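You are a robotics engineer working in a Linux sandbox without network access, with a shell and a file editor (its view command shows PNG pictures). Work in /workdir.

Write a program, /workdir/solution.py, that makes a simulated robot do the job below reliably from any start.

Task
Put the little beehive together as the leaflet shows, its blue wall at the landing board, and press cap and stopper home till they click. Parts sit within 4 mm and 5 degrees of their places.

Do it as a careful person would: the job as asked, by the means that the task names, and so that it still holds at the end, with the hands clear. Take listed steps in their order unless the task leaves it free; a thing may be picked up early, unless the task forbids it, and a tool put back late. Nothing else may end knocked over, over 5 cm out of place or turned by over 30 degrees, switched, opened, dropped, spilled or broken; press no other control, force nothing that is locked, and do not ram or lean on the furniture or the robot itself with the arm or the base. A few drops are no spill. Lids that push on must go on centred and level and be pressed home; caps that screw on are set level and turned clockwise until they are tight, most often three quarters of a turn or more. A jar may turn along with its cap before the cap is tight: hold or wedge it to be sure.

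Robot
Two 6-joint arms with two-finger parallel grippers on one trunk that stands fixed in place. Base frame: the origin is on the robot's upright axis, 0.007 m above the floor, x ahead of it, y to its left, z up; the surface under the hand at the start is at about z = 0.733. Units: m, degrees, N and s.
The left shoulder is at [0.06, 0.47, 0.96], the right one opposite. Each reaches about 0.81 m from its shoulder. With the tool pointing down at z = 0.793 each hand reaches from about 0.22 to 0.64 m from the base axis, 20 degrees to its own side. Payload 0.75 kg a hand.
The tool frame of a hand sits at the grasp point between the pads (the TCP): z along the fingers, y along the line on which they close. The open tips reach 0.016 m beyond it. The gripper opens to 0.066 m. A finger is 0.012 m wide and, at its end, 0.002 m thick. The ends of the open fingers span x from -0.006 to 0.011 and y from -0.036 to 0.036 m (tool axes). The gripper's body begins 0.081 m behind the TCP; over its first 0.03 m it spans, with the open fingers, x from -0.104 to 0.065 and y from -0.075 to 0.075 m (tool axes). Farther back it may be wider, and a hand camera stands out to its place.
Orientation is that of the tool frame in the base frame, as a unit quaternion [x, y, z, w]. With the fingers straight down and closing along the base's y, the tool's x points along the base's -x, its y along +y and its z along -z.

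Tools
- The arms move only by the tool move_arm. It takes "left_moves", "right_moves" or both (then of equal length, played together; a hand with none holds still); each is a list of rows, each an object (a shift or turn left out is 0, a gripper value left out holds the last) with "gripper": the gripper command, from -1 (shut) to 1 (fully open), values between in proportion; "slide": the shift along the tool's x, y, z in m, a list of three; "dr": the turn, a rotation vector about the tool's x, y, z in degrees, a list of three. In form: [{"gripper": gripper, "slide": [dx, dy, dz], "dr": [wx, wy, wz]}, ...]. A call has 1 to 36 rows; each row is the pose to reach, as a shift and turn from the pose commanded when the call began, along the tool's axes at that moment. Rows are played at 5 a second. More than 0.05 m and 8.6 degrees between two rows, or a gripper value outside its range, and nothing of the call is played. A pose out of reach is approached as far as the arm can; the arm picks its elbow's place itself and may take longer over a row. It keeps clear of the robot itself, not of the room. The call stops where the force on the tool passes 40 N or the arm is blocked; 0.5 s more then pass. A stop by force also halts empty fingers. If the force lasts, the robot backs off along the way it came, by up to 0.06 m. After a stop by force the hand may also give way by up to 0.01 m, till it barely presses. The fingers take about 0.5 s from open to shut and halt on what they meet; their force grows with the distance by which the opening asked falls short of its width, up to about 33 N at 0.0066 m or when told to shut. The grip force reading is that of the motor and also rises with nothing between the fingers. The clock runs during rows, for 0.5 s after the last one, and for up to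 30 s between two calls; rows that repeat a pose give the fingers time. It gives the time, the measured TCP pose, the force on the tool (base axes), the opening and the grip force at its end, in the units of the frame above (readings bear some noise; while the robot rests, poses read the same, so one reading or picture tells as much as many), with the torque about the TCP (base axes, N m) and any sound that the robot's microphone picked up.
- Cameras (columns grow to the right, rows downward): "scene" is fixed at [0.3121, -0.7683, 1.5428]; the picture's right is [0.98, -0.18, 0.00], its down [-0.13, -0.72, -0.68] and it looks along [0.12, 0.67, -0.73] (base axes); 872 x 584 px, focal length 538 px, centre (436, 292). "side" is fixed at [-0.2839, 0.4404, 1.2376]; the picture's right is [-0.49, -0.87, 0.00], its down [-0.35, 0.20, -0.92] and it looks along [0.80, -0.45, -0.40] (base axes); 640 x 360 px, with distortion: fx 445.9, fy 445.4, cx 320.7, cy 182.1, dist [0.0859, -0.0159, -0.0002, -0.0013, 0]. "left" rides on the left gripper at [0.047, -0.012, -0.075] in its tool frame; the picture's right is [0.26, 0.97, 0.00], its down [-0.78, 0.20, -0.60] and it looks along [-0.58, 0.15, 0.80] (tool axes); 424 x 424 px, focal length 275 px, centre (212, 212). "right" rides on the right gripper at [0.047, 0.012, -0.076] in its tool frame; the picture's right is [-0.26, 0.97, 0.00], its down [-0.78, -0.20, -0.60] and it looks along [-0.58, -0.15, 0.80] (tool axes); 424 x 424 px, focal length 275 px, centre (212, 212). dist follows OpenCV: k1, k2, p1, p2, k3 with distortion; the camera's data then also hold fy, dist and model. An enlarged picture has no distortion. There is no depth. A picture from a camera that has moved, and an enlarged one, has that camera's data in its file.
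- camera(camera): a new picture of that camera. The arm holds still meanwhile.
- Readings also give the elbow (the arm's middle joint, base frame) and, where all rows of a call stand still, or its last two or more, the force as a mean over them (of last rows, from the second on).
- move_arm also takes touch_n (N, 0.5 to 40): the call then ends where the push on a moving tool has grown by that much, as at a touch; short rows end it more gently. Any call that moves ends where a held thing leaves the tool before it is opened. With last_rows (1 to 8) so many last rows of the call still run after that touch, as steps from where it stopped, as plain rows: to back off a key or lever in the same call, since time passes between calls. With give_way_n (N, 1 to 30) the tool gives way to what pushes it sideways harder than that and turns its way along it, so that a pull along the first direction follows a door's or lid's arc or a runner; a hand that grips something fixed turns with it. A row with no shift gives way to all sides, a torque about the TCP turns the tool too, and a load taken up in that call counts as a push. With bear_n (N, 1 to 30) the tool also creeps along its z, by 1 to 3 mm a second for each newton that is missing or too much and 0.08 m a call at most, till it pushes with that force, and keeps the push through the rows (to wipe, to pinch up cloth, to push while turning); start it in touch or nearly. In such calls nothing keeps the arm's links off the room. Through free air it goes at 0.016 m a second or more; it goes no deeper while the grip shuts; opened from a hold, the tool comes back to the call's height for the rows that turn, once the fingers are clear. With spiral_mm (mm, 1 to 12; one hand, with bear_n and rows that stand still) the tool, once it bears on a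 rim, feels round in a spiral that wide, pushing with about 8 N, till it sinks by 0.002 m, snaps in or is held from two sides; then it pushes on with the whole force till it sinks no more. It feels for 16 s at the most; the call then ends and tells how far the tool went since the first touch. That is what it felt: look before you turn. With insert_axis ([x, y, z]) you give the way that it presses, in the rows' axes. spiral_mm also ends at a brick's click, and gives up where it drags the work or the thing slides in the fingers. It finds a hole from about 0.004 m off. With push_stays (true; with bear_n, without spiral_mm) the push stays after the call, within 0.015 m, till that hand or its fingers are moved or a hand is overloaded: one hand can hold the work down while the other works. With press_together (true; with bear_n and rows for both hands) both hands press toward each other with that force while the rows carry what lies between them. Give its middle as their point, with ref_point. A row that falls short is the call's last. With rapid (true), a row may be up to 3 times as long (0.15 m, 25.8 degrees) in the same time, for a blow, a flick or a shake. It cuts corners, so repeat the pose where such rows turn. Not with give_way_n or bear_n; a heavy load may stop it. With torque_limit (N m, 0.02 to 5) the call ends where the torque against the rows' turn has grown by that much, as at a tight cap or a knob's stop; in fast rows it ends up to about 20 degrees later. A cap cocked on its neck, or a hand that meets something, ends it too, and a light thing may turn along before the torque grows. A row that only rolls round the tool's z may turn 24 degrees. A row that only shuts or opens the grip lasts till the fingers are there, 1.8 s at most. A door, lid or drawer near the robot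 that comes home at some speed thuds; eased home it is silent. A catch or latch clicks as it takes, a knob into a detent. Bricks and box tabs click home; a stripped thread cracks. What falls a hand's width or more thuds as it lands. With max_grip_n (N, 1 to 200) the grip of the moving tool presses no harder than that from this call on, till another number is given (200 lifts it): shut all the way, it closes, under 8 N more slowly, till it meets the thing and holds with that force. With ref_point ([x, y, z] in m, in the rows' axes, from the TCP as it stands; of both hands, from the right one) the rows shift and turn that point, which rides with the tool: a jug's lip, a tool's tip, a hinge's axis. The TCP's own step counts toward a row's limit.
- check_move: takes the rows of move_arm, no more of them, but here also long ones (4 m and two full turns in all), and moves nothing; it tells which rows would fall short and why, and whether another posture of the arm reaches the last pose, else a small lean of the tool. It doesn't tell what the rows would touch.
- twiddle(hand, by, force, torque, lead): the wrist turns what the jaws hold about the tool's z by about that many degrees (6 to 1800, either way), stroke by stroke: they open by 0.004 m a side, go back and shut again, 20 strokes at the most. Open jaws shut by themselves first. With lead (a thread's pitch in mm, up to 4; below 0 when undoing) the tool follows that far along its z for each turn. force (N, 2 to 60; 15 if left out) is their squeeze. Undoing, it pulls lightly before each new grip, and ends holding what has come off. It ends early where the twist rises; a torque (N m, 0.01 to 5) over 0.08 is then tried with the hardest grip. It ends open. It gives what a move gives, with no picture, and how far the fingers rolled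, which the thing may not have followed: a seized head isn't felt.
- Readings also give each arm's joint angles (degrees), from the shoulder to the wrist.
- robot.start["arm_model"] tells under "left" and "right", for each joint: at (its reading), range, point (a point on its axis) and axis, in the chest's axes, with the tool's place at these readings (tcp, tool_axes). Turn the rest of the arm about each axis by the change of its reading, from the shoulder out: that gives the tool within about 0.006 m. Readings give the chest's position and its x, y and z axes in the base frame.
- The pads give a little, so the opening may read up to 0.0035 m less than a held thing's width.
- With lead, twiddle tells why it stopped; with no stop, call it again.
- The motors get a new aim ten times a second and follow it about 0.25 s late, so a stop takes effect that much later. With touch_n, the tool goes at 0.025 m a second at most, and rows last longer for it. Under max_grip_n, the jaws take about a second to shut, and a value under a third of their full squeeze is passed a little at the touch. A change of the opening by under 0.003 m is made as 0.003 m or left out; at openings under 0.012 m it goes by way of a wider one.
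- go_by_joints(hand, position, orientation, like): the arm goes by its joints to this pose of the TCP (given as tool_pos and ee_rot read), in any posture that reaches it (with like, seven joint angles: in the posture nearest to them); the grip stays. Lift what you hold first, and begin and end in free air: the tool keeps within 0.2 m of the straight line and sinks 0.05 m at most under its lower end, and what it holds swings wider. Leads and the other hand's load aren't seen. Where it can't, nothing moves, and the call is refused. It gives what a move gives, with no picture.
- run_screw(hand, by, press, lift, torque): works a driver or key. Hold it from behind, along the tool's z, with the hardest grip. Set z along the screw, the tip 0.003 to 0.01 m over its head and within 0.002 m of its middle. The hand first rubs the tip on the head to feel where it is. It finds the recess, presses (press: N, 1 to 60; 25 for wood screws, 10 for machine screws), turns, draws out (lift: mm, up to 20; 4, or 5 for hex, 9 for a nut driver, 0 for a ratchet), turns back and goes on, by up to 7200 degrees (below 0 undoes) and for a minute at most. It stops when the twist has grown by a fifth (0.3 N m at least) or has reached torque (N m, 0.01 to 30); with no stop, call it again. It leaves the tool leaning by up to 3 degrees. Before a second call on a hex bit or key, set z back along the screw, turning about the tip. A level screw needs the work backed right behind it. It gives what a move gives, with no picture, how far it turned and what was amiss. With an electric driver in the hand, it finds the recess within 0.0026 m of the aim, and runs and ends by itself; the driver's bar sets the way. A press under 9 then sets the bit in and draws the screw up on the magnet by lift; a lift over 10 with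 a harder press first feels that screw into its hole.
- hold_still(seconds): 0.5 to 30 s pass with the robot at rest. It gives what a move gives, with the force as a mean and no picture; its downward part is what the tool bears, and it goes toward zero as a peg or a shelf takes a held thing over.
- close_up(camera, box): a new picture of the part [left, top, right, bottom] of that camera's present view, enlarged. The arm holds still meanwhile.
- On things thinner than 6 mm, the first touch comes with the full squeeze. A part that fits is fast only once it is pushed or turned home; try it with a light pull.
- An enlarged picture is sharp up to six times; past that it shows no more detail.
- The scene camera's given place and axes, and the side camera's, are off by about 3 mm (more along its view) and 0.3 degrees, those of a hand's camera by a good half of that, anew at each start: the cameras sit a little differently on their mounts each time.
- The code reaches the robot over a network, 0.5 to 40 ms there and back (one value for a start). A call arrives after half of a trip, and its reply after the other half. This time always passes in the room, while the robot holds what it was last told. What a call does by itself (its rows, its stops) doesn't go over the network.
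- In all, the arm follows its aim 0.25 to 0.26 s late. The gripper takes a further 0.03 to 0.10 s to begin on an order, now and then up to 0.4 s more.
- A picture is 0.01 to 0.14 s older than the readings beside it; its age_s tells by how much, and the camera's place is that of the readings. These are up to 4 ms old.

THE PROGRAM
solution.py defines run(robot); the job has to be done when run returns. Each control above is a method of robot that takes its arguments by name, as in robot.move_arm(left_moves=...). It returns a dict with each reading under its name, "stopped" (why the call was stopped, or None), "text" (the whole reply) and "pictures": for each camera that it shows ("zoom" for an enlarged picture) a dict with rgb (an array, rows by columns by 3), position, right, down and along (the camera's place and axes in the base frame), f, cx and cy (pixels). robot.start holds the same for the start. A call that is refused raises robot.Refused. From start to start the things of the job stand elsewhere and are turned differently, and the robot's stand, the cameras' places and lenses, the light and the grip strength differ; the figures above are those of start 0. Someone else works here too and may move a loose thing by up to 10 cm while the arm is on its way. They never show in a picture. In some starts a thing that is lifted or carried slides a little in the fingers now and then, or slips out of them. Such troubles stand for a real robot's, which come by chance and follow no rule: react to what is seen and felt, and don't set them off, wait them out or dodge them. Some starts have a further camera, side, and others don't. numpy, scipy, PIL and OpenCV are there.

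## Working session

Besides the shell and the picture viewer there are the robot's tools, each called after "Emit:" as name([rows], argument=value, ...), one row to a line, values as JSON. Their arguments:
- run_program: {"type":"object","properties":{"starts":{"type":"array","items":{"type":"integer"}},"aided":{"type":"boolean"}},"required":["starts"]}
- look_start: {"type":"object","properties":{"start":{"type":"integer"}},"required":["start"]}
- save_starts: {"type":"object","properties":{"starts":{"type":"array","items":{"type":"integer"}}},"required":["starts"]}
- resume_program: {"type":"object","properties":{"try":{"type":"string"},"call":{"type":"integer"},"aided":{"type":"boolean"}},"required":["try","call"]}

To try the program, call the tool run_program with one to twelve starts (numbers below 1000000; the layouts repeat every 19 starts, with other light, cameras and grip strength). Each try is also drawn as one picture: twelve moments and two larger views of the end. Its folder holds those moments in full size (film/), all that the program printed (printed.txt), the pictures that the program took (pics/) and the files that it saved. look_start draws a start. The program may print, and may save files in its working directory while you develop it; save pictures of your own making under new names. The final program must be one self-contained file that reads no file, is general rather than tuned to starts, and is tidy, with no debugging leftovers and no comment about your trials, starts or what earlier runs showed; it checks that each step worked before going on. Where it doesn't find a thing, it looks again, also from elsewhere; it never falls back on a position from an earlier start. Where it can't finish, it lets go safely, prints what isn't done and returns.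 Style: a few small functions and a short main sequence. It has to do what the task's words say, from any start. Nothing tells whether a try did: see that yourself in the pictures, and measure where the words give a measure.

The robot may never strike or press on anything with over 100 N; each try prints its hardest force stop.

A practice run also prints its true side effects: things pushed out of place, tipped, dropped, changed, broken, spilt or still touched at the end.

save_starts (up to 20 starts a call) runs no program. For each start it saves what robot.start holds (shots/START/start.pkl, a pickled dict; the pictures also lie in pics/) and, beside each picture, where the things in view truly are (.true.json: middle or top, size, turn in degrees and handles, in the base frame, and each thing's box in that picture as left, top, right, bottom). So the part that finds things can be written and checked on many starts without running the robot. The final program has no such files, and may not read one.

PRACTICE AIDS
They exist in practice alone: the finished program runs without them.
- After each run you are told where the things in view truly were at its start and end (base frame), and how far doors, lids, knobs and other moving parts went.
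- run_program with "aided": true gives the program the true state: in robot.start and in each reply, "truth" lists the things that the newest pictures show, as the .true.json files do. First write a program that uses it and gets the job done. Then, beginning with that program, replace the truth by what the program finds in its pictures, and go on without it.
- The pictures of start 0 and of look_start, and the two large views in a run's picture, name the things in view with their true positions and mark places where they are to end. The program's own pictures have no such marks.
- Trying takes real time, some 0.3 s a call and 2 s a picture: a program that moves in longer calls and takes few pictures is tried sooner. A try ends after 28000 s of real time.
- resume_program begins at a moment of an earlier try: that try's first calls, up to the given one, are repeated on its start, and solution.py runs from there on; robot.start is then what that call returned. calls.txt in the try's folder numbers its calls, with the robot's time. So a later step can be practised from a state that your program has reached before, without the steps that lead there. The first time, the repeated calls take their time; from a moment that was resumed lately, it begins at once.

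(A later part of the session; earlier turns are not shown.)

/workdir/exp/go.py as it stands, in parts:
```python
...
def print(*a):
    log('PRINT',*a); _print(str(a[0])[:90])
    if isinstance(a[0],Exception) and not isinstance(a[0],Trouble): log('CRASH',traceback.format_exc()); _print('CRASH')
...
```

```bash
cd /workdir && cp solution.py old/final_070.py && grep -n "stopped\|left the tool\|thud" runs/070_start206/calls.txt | head; head -5 runs/070_start206/calls.txt | cut -c1-300; ls runs/070_start206/film | head -20; ls runs/070_start206/pics | wc -l; cat src/k_flat.py
```

```text
1 3.6 s move_arm
2 6.9 s move_arm
3 6.9 s camera
4 7.5 s close_up
5 8.6 s close_up
00_0s.png
01_30s.png
02_80s.png
03_124s.png
04_208s.png
05_297s.png
06_447s.png
07_619s.png
08_770s.png
09_899s.png
10_1059s.png
11_1192s.png
1618
# ---------------------------------------------------------------- parts that the fingers cannot get round

SHIFTS = [shift(*turn("z", angle)[:3, 0] * length) for length in (25, 45, 70, 110) for angle in range(0, 360, 18)]


def shifting_cost(bench, part, step, start=np.eye(4)):
    """The cost of shifting a part over the mat; infinite where something is in the way."""
    way, whole = np.array([start @ part.T, *line(start @ part.T, step @ part.T, 5, 5)]), part.shape.balls
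    core = whole if part.name in HEFT else (whole + 3 * np.r_[part.shape.middle, 0]) / 4  # a light part finds its way round corners
    spares = [room(placed(way, balls), bench.resting(part), 5 * MM) / MM for balls in (whole, core)]
    rubbed, blocked = [spare[0] - spare.min() for spare in spares]
    free = blocked < 1 and bench.mat_room()[cells(apply(way[-1], part.shape.middle))] > 15
    return 10 * np.linalg.norm(step[:3, 3]) + rubbed / 4 if free else np.inf


def clearing_steps(bench, part):
    """The shifts over the mat after which a part is much easier to pick up, the best ones first."""
    found = [(cost + later_pick_cost(bench, Body(part.name, part.shape, step @ part.T), bench.floor.T), step)
             for step in SHIFTS if np.isfinite(cost := shifting_cost(bench, part, step))]
    worth = least_pick_cost(bench, part) - PULL_COST / bench.urgency
    return [step for cost, step in sorted(found, key=first)[:10] if cost < worth]


def best_hand(bench, part, points, hands, gap):
    """The cost, the arm and the best of some tool poses, given about the point of touch, for passing these points."""
    tools = np.array([pose(point) @ hands for point in points])
    costs = np.array([tightness(bench, arm, part, tools, np.full(len(hands), gap)) for arm in bench.arms])
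    costs += 12 * (1 + hands[:, 2, 2]) + bench.random.random(len(hands))
    return costs.min(), bench.arms[costs.min(1).argmin()], hands[costs.min(0).argmin()]


def look_after(bench, arm, part, guesses):
    """Takes the fingers off a part that they have shoved, and looks where it has got to."""
    part.T = guesses[0]
    arm.glide(shift(z=30) @ arm.T, 6)
    for _ in outlooks_on(bench, [part.middle]):
        locate(bench, part, guesses)


def draw_along(bench, part, steps):
    """Presses on a flat part and draws it over the mat by the first of these steps that a hand can make; tells whether it did."""
    hands = hand_attitudes(range(0, 51, 10), 20) @ shift(*-PINCH)
    for step in steps:
        course = unit(step[:3, 3])
        rim = 1 / np.abs(course @ part.T[:3, :3] / (part.shape.high - part.shape.middle)).max()
        for aside in np.outer((max(part.shape.radius - 0.1, 0), 0.5 * rim, 0.85 * rim), course):
            top = top_of(part, aside)
            cost, arm, hand = best_hand(bench, part, (top + 30 * MM * UP, top, apply(step, top)), hands, 0)
            if np.isfinite(cost):
                park(bench, bench.other(arm))
                touch_top(bench, arm, part, hand[:3, :3], aside)
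                arm.haul([step @ arm.T], (7 + 3.5 * HEFT.get(part.name, 0)) * (0.3 * course - UP))
                turned = pivots(apply(arm.T, PINCH * MM), (0, -12, 12, -25, 25)) @ step @ part.T
                look_after(bench, arm, part, [*turned, *line(step @ part.T, part.T, 12, 5)])
                return True
    return False


def sides_of(shape):
    """Frames along the foot of a shape's four sides, each with its x pointing inward."""
    for side in ways(4, pose(shape.middle * [1, 1, 0])):
        depth, width = np.abs((shape.high - shape.middle) @ side[:3, :2]) / MM
        yield from (side @ shift(-depth, along) for along in np.linspace(40 - width, width - 40, 5))


class Tipping:
    """How a plate that lies flat is pushed against the side of a heavy thing by the pad of one finger, and stood up there."""

    ANGLES = (0, 0, 0, *range(0, 91, 5))
    LEAD = np.interp(ANGLES, (0, 30, 55, 90), (2, 12, 12, 6)) * MM  # of the finger, as the stop may give way

    def __init__(self, part, stop, side):
        self.part, self.stop, self.side, foot = part, stop, side, stop.T @ side
        squared = pose(rotation=max(QUARTER_TURNS, key=lambda R: np.vdot(foot[:3, :3] @ R, part.T[:3, :3])))
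        length, width, thickness = np.abs(apply(squared, part.shape.high - part.shape.low)) / MM
        self.skew, (ahead, aside, _) = apart(part.T, foot @ squared)[1], apply(inv(foot), part.middle) / MM
        missing = -np.array([ahead + length / 2 + 9 + 0.6 * self.skew, aside, 0]) * MM
        self.far = np.linalg.norm(missing) > 22 * MM or ahead + length / 2 > 4
        self.step = pose(foot[:3, :3] @ missing * self.far)
        hinges = np.array([foot @ shift(-thickness * np.sin(angle * DEG), aside * (not self.far)) @ turn("y", angle) for angle in self.ANGLES])
        self.poses = hinges @ shift(-length / 2, 0, thickness / 2) @ squared @ pose(-part.shape.middle)
        rim = shift(-length, (self.skew > 12) * np.sign(offset(foot @ squared, part.T)[5]) * width / 3)  # the lagging end, if askew
        self.rims = [pose(lead * foot[:3, 0]) for lead in self.LEAD] @ hinges @ rim  # where the finger is, pushing along x
        self.behind = apply(part.T @ inv(self.poses[0]) @ self.rims[0], (-13 * MM, 0, 0))
        self.behind[2] = foot[2, 3] + 2 * MM

    def hand(self, bench):
        hands = [pose(rotation=self.rims[0, :3, :3]) @ turn("z", yaw) @ turn("y", 180 - lean) @ turn("x", sway) @ turn("z", 90 * s)
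                 @ shift(y=29 * s) @ shift(*-PINCH)
                 for yaw, lean, sway, s in itertools.product((-12, 0, 12), (18, 24), (-12, 0, 12), (-1, 1))]
        start, tips = apply(self.step, self.behind), self.rims[9::3, :3, 3] - 7 * MM * UP
        return best_hand(bench, self.part, [start + 30 * MM * UP, start, *tips, tips[-1] + 35 * MM * UP], np.array(hands), 56)

    def cost(self, bench):
        if room(placed(self.poses[3::3], self.part.shape.balls), [TRUNK, *bench.resting(self.part, self.stop)]).min() < 3 * MM:
            return np.inf
        upright = Body(self.part.name, self.part.shape, self.poses[-1])
        return self.far + (self.skew / 20) ** 2 + self.hand(bench)[0] + later_pick_cost(bench, upright, bench.floor.T)


def choose_tipping(bench, part):
    """The best place to stand a plate up, and the next shift on the way there."""
    plans = [Tipping(part, stop, side) for stop in bench.resting() if stop.name.endswith(("rack", "roof")) for side in sides_of(stop.shape)]
    change = np.random.default_rng(bench.urgency).uniform(0, 4 * np.log(bench.urgency), len(plans))  # after a failure, another place
    plans = [(cost, plan) for cost, plan in zip([plan.cost(bench) for plan in plans] + change, plans) if np.isfinite(cost)]
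    routes = [(cost + shifting_cost(bench, part, plan.step), plan, plan.step) for cost, plan in plans]
    if all(route[0] > 15 for route in routes):
        routes += [(cost + 2 + leg + shifting_cost(bench, part, plan.step, via), plan, via)
                   for via in SHIFTS[40::2] if np.isfinite(leg := shifting_cost(bench, part, via)) for cost, plan in plans if plan.far]
    return min([(np.inf, None, None), *routes], key=first)[1:]


def stand_up(bench, part):
    """Takes the next step toward standing a plate on its edge: draws it near, squares it, or tips it up; tells whether it did."""
    plan, step = choose_tipping(bench, part)
    if not plan or plan.far:
        return bool(plan) and draw_along(bench, part, [step])
    _, arm, hand = plan.hand(bench)
    park(bench, bench.other(arm))
    travel(bench, arm, pose(plan.behind + 25 * MM * UP) @ hand, 56)
    confirm(bench, part, scale=2)
    plan = Tipping(part, plan.stop, plan.side)
    if not plan.far:
        arm.glide(pose(plan.behind + 20 * MM * UP) @ hand)
        arm.glide(pose(plan.behind) @ hand, 6, free=False)
        arm.settle(pose(plan.behind) @ hand, [inv(hand)[:3, 3]], (3, 3, 1), 4, free=False)
        rims = plan.rims[:4] if plan.skew > 12 else plan.rims
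        arm.haul([pose(tip) @ hand for tip in rims[:, :3, 3]], 2.5 * rims[:, :3, 0], step=10)
        look_after(bench, arm, part, [plan.poses[len(rims) - 1], *line(part.T, plan.poses[0], 8, 6)])
        log('   TIPPED', len(rims), plan.stop.name, offset(plan.poses[len(rims) - 1], part.T) * SC, 'lean', hand[:3, 2] @ rims[0, :3, :3], 'x', hand[:3, 0] @ rims[0, :3, :3])
    return True


def bring_part(bench, part):
    """Gets a part to where it can be picked up."""
    ground = part.base or part
    for _ in range(5):
        if ground not in bench.arms and ground.name in ("wall rack", "roof"):
            bring(bench, picking_goal(bench, ground, bench.floor.T))
        if part.base or least_pick_cost(bench, part) * bench.urgency < 8:
            break
        flat_plate = part.name in ("end wall", "slab") and np.ptp(part.corners[:, 2]) < 60 * MM
        if not (stand_up(bench, part) if flat_plate else draw_along(bench, part, clearing_steps(bench, part))):
            break
```

View /workdir/runs/070_start206/film.png

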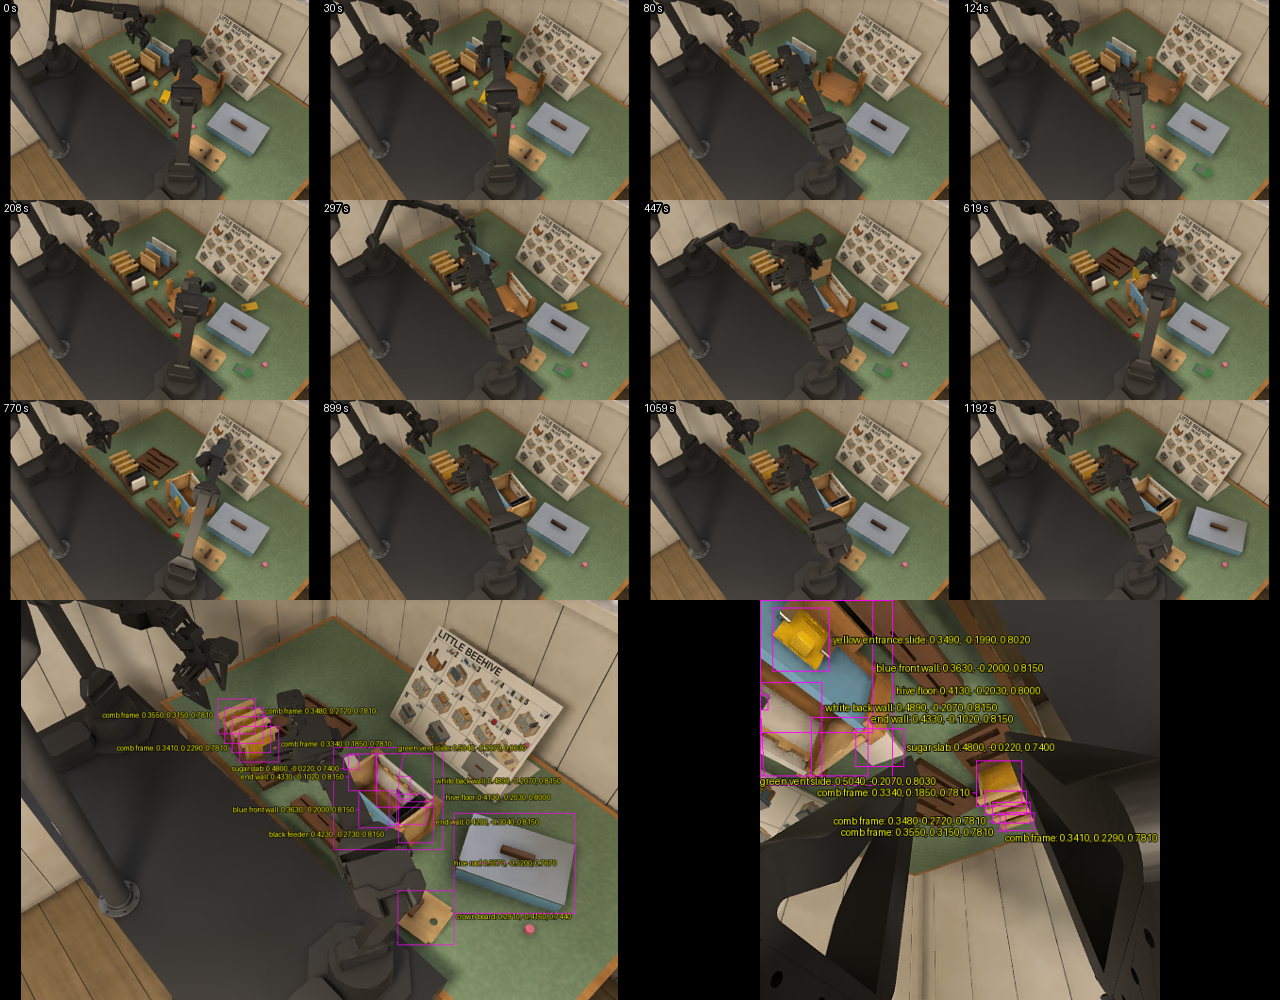

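```bash
cd /workdir && awk '$2>790 && $2<905' runs/070_start206/calls.txt | awk '{printf "%s:%s:%s ",$1,$2,substr($4,1,3)}' | fold -w 200; echo; ls runs/070_start206/pics | grep png | tail -400 | head -20; cat runs/070_start206/pics/$(ls runs/070_start206/pics | grep json | tail -300 | head -1); awk '$2>905' runs/070_start206/calls.txt | grep -c move
```

```text
877:790.2:clo 878:790.3:clo 879:790.6:clo 880:790.7:clo 881:798.2:mov 882:802.9:mov 883:802.9:clo 884:802.9:cam 885:803.0:clo 886:803.0:cam 887:803.1:clo 888:804.8:mov 889:804.8:clo 890:804.8:cam 891:
804.9:clo 892:805.0:clo 893:806.2:mov 894:807.3:mov 895:808.1:mov 896:809.1:mov 897:809.9:mov 898:810.6:mov 899:811.7:mov 900:813.7:mov 901:813.7:clo 902:813.7:cam 903:813.8:clo 904:813.9:clo 905:814.
4:clo 906:814.5:clo 907:814.6:clo 908:821.2:mov 909:828.2:mov 910:828.2:clo 911:828.2:cam 912:828.3:clo 913:828.3:cam 914:828.4:clo 915:830.1:mov 916:830.1:clo 917:830.2:clo 918:830.2:cam 919:831.8:mo
v 920:832.5:mov 921:833.2:mov 922:833.9:mov 923:834.7:mov 924:835.8:mov 925:837.7:mov 926:839.1:mov 927:842.4:mov 928:846.0:mov 929:846.0:clo 930:846.0:cam 931:846.1:clo 932:846.1:cam 933:847.4:mov 93
4:849.0:mov 935:849.0:clo 936:849.1:clo 937:849.1:cam 938:851.1:mov 939:851.1:clo 940:851.2:clo 941:851.2:cam 942:851.3:clo 943:852.7:mov 944:853.5:mov 945:854.8:mov 946:854.8:clo 947:854.9:clo 948:85
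4.9:cam 949:855.0:clo 950:856.6:mov 951:856.6:clo 952:856.8:clo 953:856.8:cam 954:856.9:clo 955:858.7:mov 956:860.0:mov 957:860.0:clo 958:860.1:clo 959:860.2:cam 960:860.3:clo 961:861.3:clo 962:861.4:
clo 963:861.5:clo 964:862.2:clo 965:862.3:clo 966:865.2:mov 967:873.0:mov 968:874.7:mov 969:874.7:clo 970:874.7:cam 971:874.8:clo 972:874.8:cam 973:874.9:clo 974:875.4:clo 975:876.4:mov 976:876.5:clo 
977:876.5:clo 978:876.5:cam 979:876.6:clo 980:878.1:mov 981:878.8:mov 982:879.5:mov 983:880.7:mov 984:882.6:mov 985:882.6:clo 986:882.7:clo 987:882.7:cam 988:882.8:clo 989:883.3:clo 990:883.3:clo 991:
883.4:clo 992:888.6:mov 993:889.5:mov 994:890.6:mov 995:892.5:mov 996:894.1:mov 997:899.2:mov 998:899.2:clo 999:899.2:cam 1000:899.3:clo 1001:899.4:cam 1002:899.4:clo 1003:900.3:clo 1004:900.3:clo 100
5:900.6:cam 1006:901.9:clo 1007:903.2:clo 
325_zoom.png
326_right.png
328_zoom.png
329_zoom.png
330_right.png
331_zoom.png
339_zoom.png
340_zoom.png
341_right.png
342_zoom.png
344_zoom.png
345_zoom.png
346_right.png
350_zoom.png
351_zoom.png
352_right.png
353_zoom.png
354_zoom.png
355_zoom.png
356_zoom.png
{"position": [0.4792, 0.2873, 0.8797], "right": [0.9546, 0.259, -0.1472], "down": [0.1732, -0.0802, 0.9816], "along": [0.2424, -0.9626, -0.1214], "f": 275.1, "cx": 212.0, "cy": 212.0, "age_s": 0.113}32
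```

```bash
cd /workdir && cat src/j_handling.py src/g_ways.py
```

```text
# ---------------------------------------------------------------- taking and passing on

def opening(bench, part, tool, width):
    """The finger gap that leaves the most room both inside and outside the fingers."""
    gaps = np.minimum(width + np.arange(5, 28, 2), 66)
    balls = placed(tool, hand_balls(gaps))
    outside, own = room(balls, bench.obstacles(part)) / MM, room(balls, [part] if part else []) / MM
    inside = (gaps - width) / 2 - 2 * (np.maximum.accumulate(own) - own)
    return gaps[np.argmax(np.minimum(outside + 1, inside) + gaps / 50)]


def swings(arm, hold):
    """The poses that a part may have come to by sliding and swinging between the fingers."""
    return [arm.T @ shift(*PINCH) @ turn("y", swing) @ shift(z=min(abs(swing), 3)) @ shift(*-PINCH) @ inv(hold)
            for swing in (0, -15, 15, -32, 32, -50, 50, -70, 70)]


def find_in_hand(bench, arm, hold):
    """Looks how the held part has swung, and if need be how far it was pushed in between the fingers; gives its support."""
    part = arm.held
    support = look_among(bench, part, [part.T, *swings(arm, hold)])
    if support[0] > 0.24:
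        return support
    holds = [arm.grasp @ shift(x, 0, z) for x in (-12, 12) for z in (0, 20, 40, 60) if z * MM < part.shape.radius]
    return look_among(bench, part, [part.T, *(T for hold in holds for T in swings(arm, hold))])


def confirm(bench, part, points=None, scale=1.0):
    """Looks at a part, and complains if it or a thing near it does not show where it should be."""
    before = part.base.hold if part.base in bench.arms else None
    support = bench.look(part, points, scale)
    if bench.wary and scale > 2 - part.fallen and mistaken(bench, part, *support[part]):
        raise Trouble(f"the {part.name} is not as it seemed")
    if before is not None:
        slipped = lambda *most: np.greater(apart(before @ shift(*PINCH), part.base.hold @ shift(*PINCH)), most).any()
        if slipped(4, 6) or support[part][1] > 30 and support[part][0] < (0.28 if part.shape.radius > 0.03 else 0.2):
            support[part] = find_in_hand(bench, part.base, before)
        if slipped(8, 8) and bench.wary:
            raise Trouble(f"the {part.name} has shifted in the fingers")
    near = [body for body in bench.resting(part)
            if not body.base and np.linalg.norm(body.middle - part.middle) < body.shape.radius + 0.15]
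    for body in (part, *near):
        if astray(support[body]) and astray(bench.look(body, scale=4)[body]) and bench.wary:
            body.doubts += 1
            raise Trouble(f"the {body.name} is not where it was")


def locate(bench, part, guesses):
    look_among(bench, part, guesses)
    confirm(bench, part, scale=2)


def pinch(bench, arm, part, k, lean=0):
    """Brings the open fingers round a part by one of its grasps, looking on the way, and shuts them."""
    grasps = grasps_of(part.name)
    grasp, width = grasps.askew(lean)[k], grasps.spans(lean)[k]
    gap = opening(bench, part, part.T @ grasp, width)
    part.misses.append(grasp)
    travel(bench, arm, part.T @ grasp @ shift(z=-50), gap)
    confirm(bench, part, scale=3)
    arm.glide(part.T @ grasp @ shift(z=-22))
    confirm(bench, part, around(apply(part.T @ grasp, PINCH * MM), 30))
    arm.settle(part.T @ grasp @ shift(z=-20), [PINCH * MM], (gap - width) / 4 + 0.5, 3)
    arm.glide(part.T @ grasp, 8, free=False)
    if arm.settle(part.T @ grasp, [PINCH * MM], 1.5, 4, free=False) > 4:
        raise Trouble(f"the fingers do not get round the {part.name}")
    arm.grip(0)
    if grasps.width[k] and not max(grasps.width[k] - 4, 0.8) < arm.gap < width + 3:
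        arm.grip(gap)
        if len(part.misses) > 2 and part in bench.loose():
            let_go(bench, arm, part)
            bench.lose(part)
        raise Trouble(f"the fingers missed the {part.name}")
    part.misses.pop()
    if racked(part) and lean:
        slant = lean_of(part) + lean
        part.T = leaning(part, np.clip(slant, -8, 8))
        arm.glide(part.T @ grasps.askew(slant - lean_of(part))[k], 4, free=False)


def seize(arm, part, k):
    """Notes that the part is now in the hand, with the pinched place squarely between the fingers."""
    at = grasps_of(part.name).at[k]
    A = inv(arm.T) @ part.T @ at
    swing = Rotation.align_vectors([(0, np.sign(A[1, 1]), 0)], [A[:3, 1]])[0].as_rotvec()
    arm.held, arm.hold, part.base = part, at @ inv(nudged(A, np.r_[0, -A[1, 3], 0, swing])), arm
    arm.grasp = arm.hold


def let_go(bench, arm, part):
    """Opens the fingers as far as there is room, and draws them back."""
    arm.held = None
    arm.grip(opening(bench, part, arm.T, arm.gap + 1))
    arm.glide(arm.T @ shift(z=-32), 10)


def lift_clear(bench, arm, least=LIFT):
    """Raises the hand by at least so much if it can, and on till its load is free of the things about it."""
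    if arm.held and (under := TRUNK.shape.high - arm.held.corners.min(0))[::2].min() > 0:
        arm.glide(shift(under[0] / MM + 8, 0, 3) @ arm.T, 6, free=False)  # the trunk overhangs the table
    tools = np.array([shift(z=height) for height in range(0, 140, 12)]) @ arm.T
    postures = backward(arm.shoulder, tools)
    tools = tools[:max(np.isfinite(np.cumsum(strain(postures))).sum(), (postures[:3, 2] > 22 * DEG).sum(), 1)]
    tools = tools[min(least // 12, len(tools) - 1):]
    spare = room(placed(tools @ inv(arm.hold), arm.held.shape.balls), bench.obstacles(), 20 * MM) if arm.held else 0
    if least or np.argmax(spare):
        arm.glide(tools[np.argmax(spare)], 6, free=False)


def take(bench, arm, part, k, lean):
    """Picks a part up with one of its grasps; if what it stood in comes along, it is put back."""
    pinch(bench, arm, part, k, lean)
    base, rest, low = part.base, part.T, arm.T
    seize(arm, part, k)
    lift_clear(bench, arm)
    if base and astray(bench.look(base)[base]):
        arm.glide(low, 4, free=False)
        part.base, part.T, part.misses = base, rest, [*part.misses, arm.hold]
        let_go(bench, arm, part)
        raise Trouble(f"the {part.name} sticks in the {base.name}")
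    confirm(bench, part, scale=2)
    lift_clear(bench, arm, 0)


def hand_over(bench, giver, onward):
    """Passes a part to the other hand, which takes it by the grasp that is best for what follows."""
    part, taker = giver.held, bench.other(giver)
    k, meeting = plan_meeting(bench, giver, onward)
    park(bench, taker)
    travel(bench, giver, meeting)
    pinch(bench, taker, part, k)
    seize(taker, part, k)
    let_go(bench, giver, part)
    park(bench, giver)
    return taker


def fetch(bench, part, place):
    """Gets a part into a hand that can set it in its place."""
    grasps = grasps_of(part.name)
    if part.base not in bench.arms:
        confirm(bench, part, scale=3)
        face_arms(bench, part)
        onward = onward_costs(bench, part, place, 3)
        picks = {arm: pick_costs(bench, arm, part) for arm in bench.arms}
        arm = min(bench.arms, key=lambda arm: (picks[arm][0] + onward[arm]).min())
        costs = picks[arm][0] + onward[arm]
        if not np.isfinite(costs.min()):
            bench.urgency *= 2
            raise Trouble(f"the {part.name} is out of reach")
        park(bench, bench.other(arm))
        take(bench, arm, part, costs.argmin(), picks[arm][1][costs.argmin()])
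    for later in (2, 1, 0, 0):
        arm = part.base
        onward = onward_costs(bench, part, place, later)[bench.other(arm)]
        direct = place_costs(bench, arm, part, place, arm.hold[None], np.array([arm.gap]))[0][0]
        if direct + grasps.slippage_cost(arm.hold) <= HAND_OVER_COST + 1 + (grasps.beside(arm.hold, arm.gap) + onward).min():
            break
        hand_over(bench, arm, onward)
    return part.base


# ---------------------------------------------------------------- setting parts in

def put_down(bench, arm, place):
    """Sets the held part on the table."""
    part = arm.held
    seat = place.poses()[place_costs(bench, arm, part, place, arm.hold[None], np.array([arm.gap]))[1][0]]
    travel(bench, arm, shift(z=place.entry + HOVER) @ seat @ arm.hold)
    confirm(bench, part, scale=3)
    arm.glide(shift(z=-2) @ seat @ arm.hold, 4, free=False)
    arm.ease()
    part.base, part.T = None, seat
    let_go(bench, arm, part)
    confirm(bench, part, scale=3)


def bear_down(arm, limit):
    """Pushes straight down, ever harder, till there is a click or the force reaches the limit, and eases off again."""
    rest, ordered, torque = arm.aim, backward(arm.origin, arm.aim), -arm.lever(arm.q)[2]
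    for newtons in range(3, 48, 3):
        if arm.clicked or np.linalg.norm(arm.force) > limit:
            break
        arm.send(line(arm.aim, forward(arm.origin, ordered + newtons * torque / STIFFNESS)[0], 4, 2))
        log('press', newtons, arm.force, arm.T[:3, 3] * 1e3)
    arm.send(line(arm.aim, rest, 10, 4))


def top_of(part, aside=0):
    """The point of a part's surface straight over its middle, or over a point beside that."""
    column = np.r_[part.middle + aside, 0] + np.outer(np.arange(60, -60, -0.25) * MM, (0, 0, 1, 0))
    return column[np.argmax(room(column[:, None], [part]) <= 0), :3]


def touch_top(bench, arm, part, attitude, aside=0):
    """Sets the tips of the shut fingers on top of a part."""
    above = lambda height: shift(z=height) @ pose(top_of(part, aside), attitude) @ shift(*-PINCH)
    travel(bench, arm, above(25))
    arm.grip(0)
    confirm(bench, part, scale=2)
    arm.settle(above(8), [PINCH * MM], 1.5, 4)
    arm.glide(above(0), 3, free=False)


class Insertion:
    """The way of a held part into the seat that suits the hand best."""

    def __init__(self, bench, arm, place):
        self.bench, self.arm, self.place, self.part = bench, arm, place, arm.held
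        self.choice = place_costs(bench, arm, arm.held, place, arm.hold[None], np.array([arm.gap]))[1][0]

    @property
    def seat(self):
        return self.place.poses()[self.choice]

    def tool(self, height):
        return shift(z=height) @ self.seat @ self.place.lean @ self.arm.hold

    def feet(self):
        """How far the part's feet are from where they belong (mm)."""
        return (apply(self.part.T, self.place.feet) - apply(self.seat, self.place.feet)) / MM

    def approach(self):
        travel(self.bench, self.arm, shift(z=self.place.entry + HOVER) @ self.seat @ self.place.stand_off @ self.arm.hold)
        confirm(self.bench, self.part, scale=3)
        if self.place.entry > self.place.mouth:
            self.arm.settle(self.tool(self.place.entry + 6), apply(inv(self.arm.hold), [(0, 0, 0)]), (1.5, 1.5, 5), 3)
            self.arm.glide(self.tool(self.place.entry - 24), 6, free=False)
            confirm(self.bench, self.part, scale=2)

    def enter(self):
        """Tries the mouth, aiming against each miss, till the part's feet are in."""
        arm, mouth, aim = self.arm, self.place.mouth, np.zeros(2)
        chamfer = 4.5 if mouth > 20 else 3.2
        look = lambda: confirm(self.bench, self.part, around(apply(shift(z=mouth) @ self.seat, self.place.feet), 22))
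        for attempt in range(8):
            aside = shift(*aim + self.bench.random.normal(size=2) * 0.2 * max(attempt - 2, 0))
            arm.glide(aside @ self.tool(mouth + 5), 10)
            look()
            arm.settle(aside @ self.tool(mouth + 3), apply(inv(arm.hold), self.place.feet), (0.7, 0.7, 2))
            arm.glide(aside @ self.tool(mouth - 8), 3, free=False)
            look()
            log('   mouth', offset(self.seat, self.part.T) * SC, self.feet()[:, 2].max() - mouth, aside[:2, 3] * 1e3)
            if arm.clicked or self.feet()[:, 2].max() < mouth - chamfer and np.abs(self.feet()[:, :2]).max() < 4:
                return
            aim = np.clip(0.6 * (aim - self.feet()[:, :2].mean(0)), -1.5, 1.5)
        raise Trouble(f"the {self.part.name} does not go in")

    def sink(self):
        """Lowers the part to its seat, or to where it may drop the rest of the way; where it sticks, it is eased and aimed anew."""
        arm, drop = self.arm, self.place.drop
        for beyond in (2, 4, 7, 12):
            arm.glide(self.tool(drop - beyond), 8, free=False)
            confirm(self.bench, self.part)
            height = self.feet()[:, 2].max()
            log('   down', offset(self.seat, self.part.T) * SC, self.arm.force, height)
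            if arm.clicked or height < 1.2 * drop + 3 + 3 * self.place.clicks or beyond == 12:
                break
            arm.glide(self.tool(height + 3), 4, free=False)
            arm.settle(self.tool(height + 2), apply(inv(arm.hold), self.place.feet), (0.7, 0.7, 3), 4, free=False)

    def check(self):
        """Looks whether the part that was let go has stayed, from elsewhere too if it hardly shows."""
        bench, part = self.bench, self.part
        if self.arm.thudded:
            bench.lose(part)
            raise Trouble(f"the {part.name} has fallen")
        guesses = [self.seat, *line(self.seat, part.T, 12, 90)]
        if look_among(bench, part, guesses, [self.seat])[1] < 50 or not self.place.holds(part):
            park(bench, self.arm)
            for _ in outlooks_on(bench, [part.middle]):
                look_among(bench, part, guesses, [self.seat])
                confirm(bench, part, scale=0.5)
        confirm(bench, part, scale=0.5)


def set_in(bench, arm, place):
    """Lowers the held part into its place, presses it home if it is one that clicks, and lets it go."""
    part, way = arm.held, Insertion(bench, arm, place)
    way.approach()
    way.enter()
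    way.sink()
    if place.clicks:
        bear_down(arm, 27)
    part.base, arm.thudded, attitude = place.base, False, arm.T[:3, :3]
    let_go(bench, arm, part)
    way.check()
    if place.clicks and not arm.clicked:
        touch_top(bench, arm, part, attitude)
        bear_down(arm, 36)
        arm.glide(shift(z=30) @ arm.T)
        way.check()
        arm.clicked |= abs(way.feet()[:, 2].mean()) < 0.6  # it lies as low as only a part that has snapped does
    log('   SEATED', part.name, (inv(way.seat) @ part.T)[:3, 3] * 1e3, offset(way.seat, part.T)[3:] / DEG, arm.clicked)
    if not place.holds(part) or place.clicks and not arm.clicked:
        raise Trouble(f"the {part.name} does not sit right")
# ---------------------------------------------------------------- ways through free air

def joint_way(arm, start, end):
    """Postures from one to another, a row apart, easing in and out."""
    T = forward(arm.shoulder, np.linspace(start, end, 7))[0]
    rows = int(6 * max(max(mm / 28, degrees / 5.5) for mm, degrees in map(apart, T, T[1:]))) + 2
    share = np.cumsum(np.minimum(np.minimum(np.arange(rows), np.arange(rows)[::-1]) + 1, 3))
    return start + np.outer(share / share[-1], end - start)


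def clearance(bench, arm, postures, gap=None, left_out=()):
    """The room that an arm and its load have at each posture."""
    balls = arm.balls(postures, gap)
    return np.minimum(room(balls, bench.obstacles(*left_out)), room_between(balls, bench.other(arm).balls()))


def detours(random):
    """Ways to leave a tool pose: up or back at first, then at random."""
    for up, back in ((0, 0), (50, 0), (0, 60), (120, 0), (80, 80), (-60, 0)):
        yield 0, lambda T: shift(z=up) @ T @ shift(z=-back)
    for _ in range(250):
        twist = spread(45, 14) @ random.normal(size=6) * random.uniform(0.2, 1.5)
        yield random.random(), lambda T: shift(z=25) @ nudged(T, twist) @ shift(z=-15)


def free_way(arm, start, end, clear, random):
    """Postures that link two others by clear stretches, grown from both ends."""
    outs, ins = [[start]], [[end]]
    for share, leave in detours(random):
        for ways, opposite in ((outs, ins), (ins, outs)):
            way = ways[int(share * len(ways))]
            q = backward(arm.shoulder, leave(forward(arm.shoulder, way[-1])[0]))
            if not np.allclose(q, way[-1]):
                if not (np.isfinite(strain(q)) and clear(way[-1], q)):
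                    continue
                ways.append(way := [*way, q])
            for rest in sorted(opposite, key=lambda other: np.abs(other[-1] - q).sum())[:4]:
                if clear(q, rest[-1]):
                    whole = way + rest[::-1] if ways is outs else rest + way[::-1]
                    for k in range(len(whole) - 2, 0, -1):
                        if clear(whole[k - 1], whole[k + 1]):
                            del whole[k]
                    return whole[1:]
    raise Trouble(f"the {arm.side} arm has no free way")


def wend(bench, arm, T, gap=None):
    """Takes a hand to a pose by a way that keeps clear of everything."""
    start, end = backward(arm.shoulder, np.array([arm.T, T]))
    at_ends = np.r_[clearance(bench, arm, start[None]), clearance(bench, arm, end[None])]
    overhang = bench.overhang(arm.balls(np.array([start, end]))).max() + 25 * MM
    load = lambda *postures: burden(arm.shoulder, postures, arm.load).max()

    def clear(a, b):
        postures = np.linspace(a, b, 2 * len(joint_way(arm, a, b)))
        if bench.overhang(arm.balls(postures)).max() > overhang or load(*postures) > load(start, end) + 1:
            return False
        gone = np.linalg.norm(forward(arm.shoulder, postures)[0][:, None, :3, 3] - [arm.T[:3, 3], T[:3, 3]], axis=2)
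        return (clearance(bench, arm, postures) > np.minimum((at_ends - 3 * MM + 0.06 * gone).min(1), 22 * MM)).all()

    stations = [arm.q, *(arm.joints_for(forward(arm.shoulder, q)[0]) for q in free_way(arm, start, end, clear, bench.random))]
    arm.follow(np.vstack([joint_way(arm, a, b) for a, b in zip(stations, stations[1:])]), gap)


def park(bench, arm, *coming):
    """Folds an arm out of the other's way and of its coming postures; the camera faces the table, and a load stays over it."""
    other, outward = bench.other(arm), np.sign(arm.shoulder[1])
    posture = np.array([-22, 12, 72, 0, 85, 0] if arm.held else [-66 * outward, -13, 103, 0, 72, 0])
    postures = (posture + outward * np.outer((0, 18, 36, 55), np.eye(6)[0])) * DEG
    spare = room_between(arm.balls(postures), other.balls(np.array([other.q, *coming])).reshape(-1, 4))
    posture = postures[np.argmax(np.minimum(spare, 40 * MM))]
    if np.abs(arm.q - posture).max() > 10 * DEG:
        wend(bench, arm, forward(arm.shoulder, posture)[0])


def travel(bench, arm, T, gap=None):
    """Takes a hand to a pose; the other arm, if idle, makes room for it to work there."""
    other, coming = bench.other(arm), backward(arm.shoulder, np.array([T, T @ shift(z=50), shift(z=50) @ T, shift(z=100) @ T]))
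    if not other.held and room_between(arm.balls(coming), other.balls()).min() < 30 * MM:
        park(bench, other, *coming)
    wend(bench, arm, T, gap)
```

```bash
cd /workdir && cat > fv.py <<'E'
"""final-build viewer: python3 fv.py RUN a b [kind] -> v/a.jpg of the pictures of calls a..b"""
import sys,glob,os
from PIL import Image,ImageDraw
run,a,b=sys.argv[1],int(sys.argv[2]),int(sys.argv[3]); kind=sys.argv[4] if len(sys.argv)>4 else ''
fs=sorted((int(os.path.basename(f).split('_')[0]),f) for f in glob.glob(f'runs/{run}/pics/*{kind}.png'))
fs=[(n,f) for n,f in fs if a<=n<=b]; W=300; C=6
M=Image.new('RGB',(W*C,W*((len(fs)+C-1)//C)))
for k,(n,f) in enumerate(fs):
    im=Image.open(f).convert('RGB'); im.thumbnail((W,W)); ImageDraw.Draw(im).text((2,2),os.path.basename(f),fill=(255,255,0)); M.paste(im,(k%C*W,k//C*W))
M.save('v/a.jpg',quality=85); print(len(fs))
E
python3 fv.py 070_start206 910 965
```

```text
36
```

View /workdir/v/a.jpg

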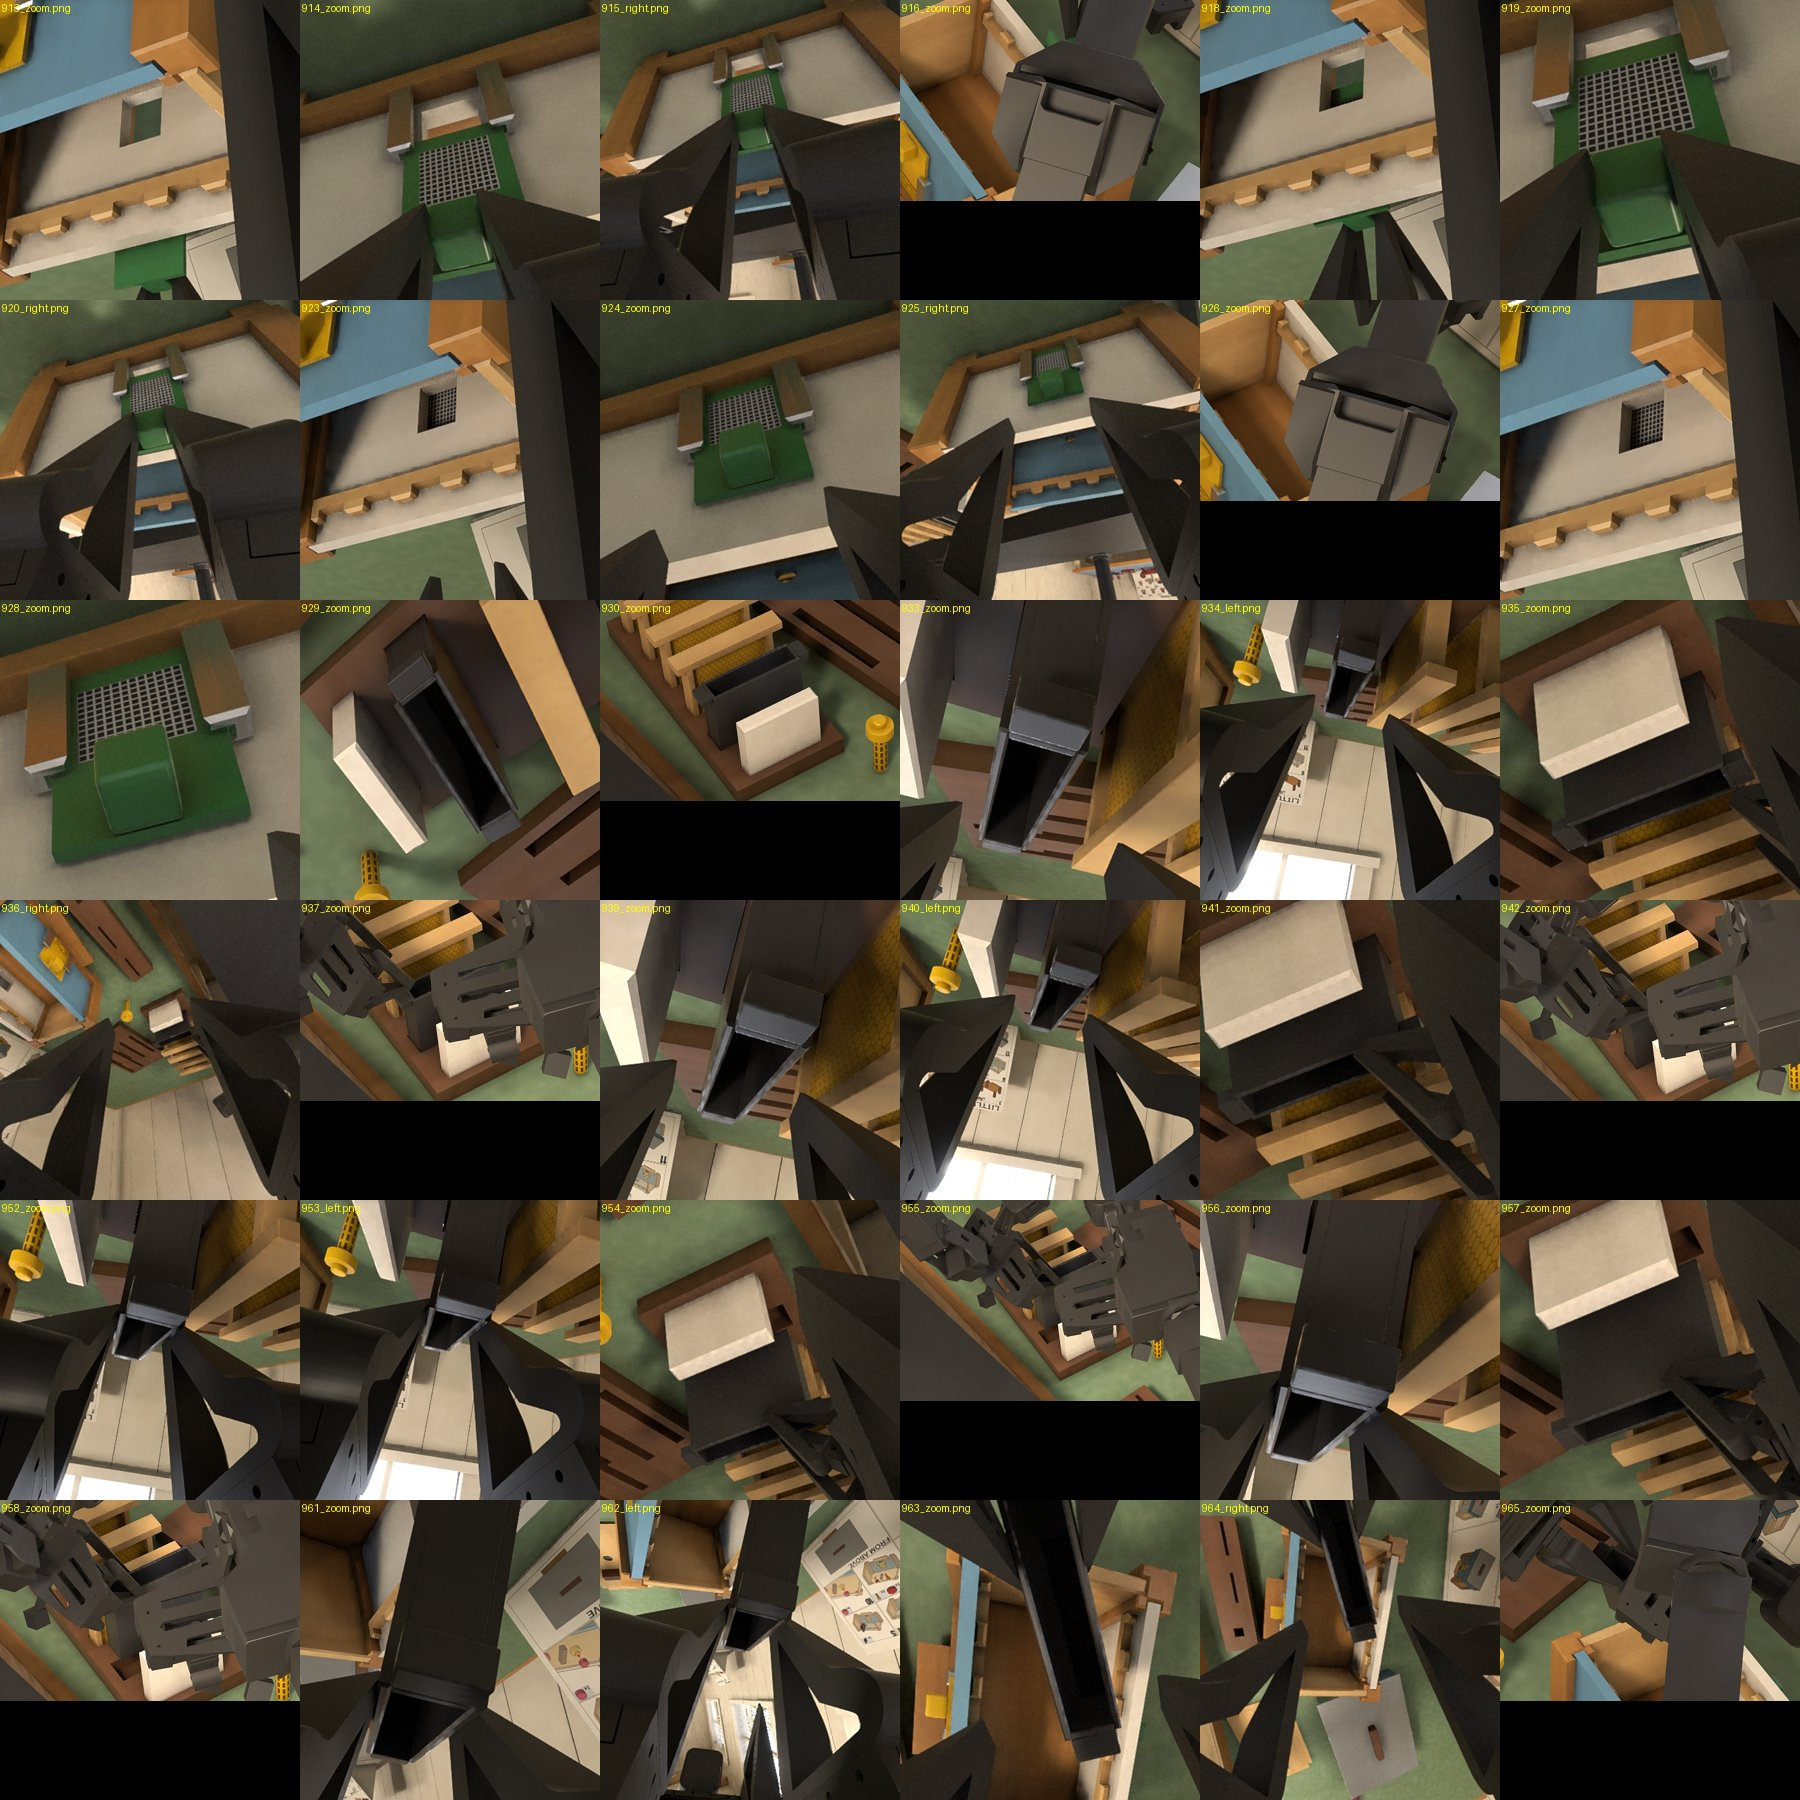

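```bash
cd /workdir && python3 fv.py 070_start206 1036 1068
```

```text
22
```

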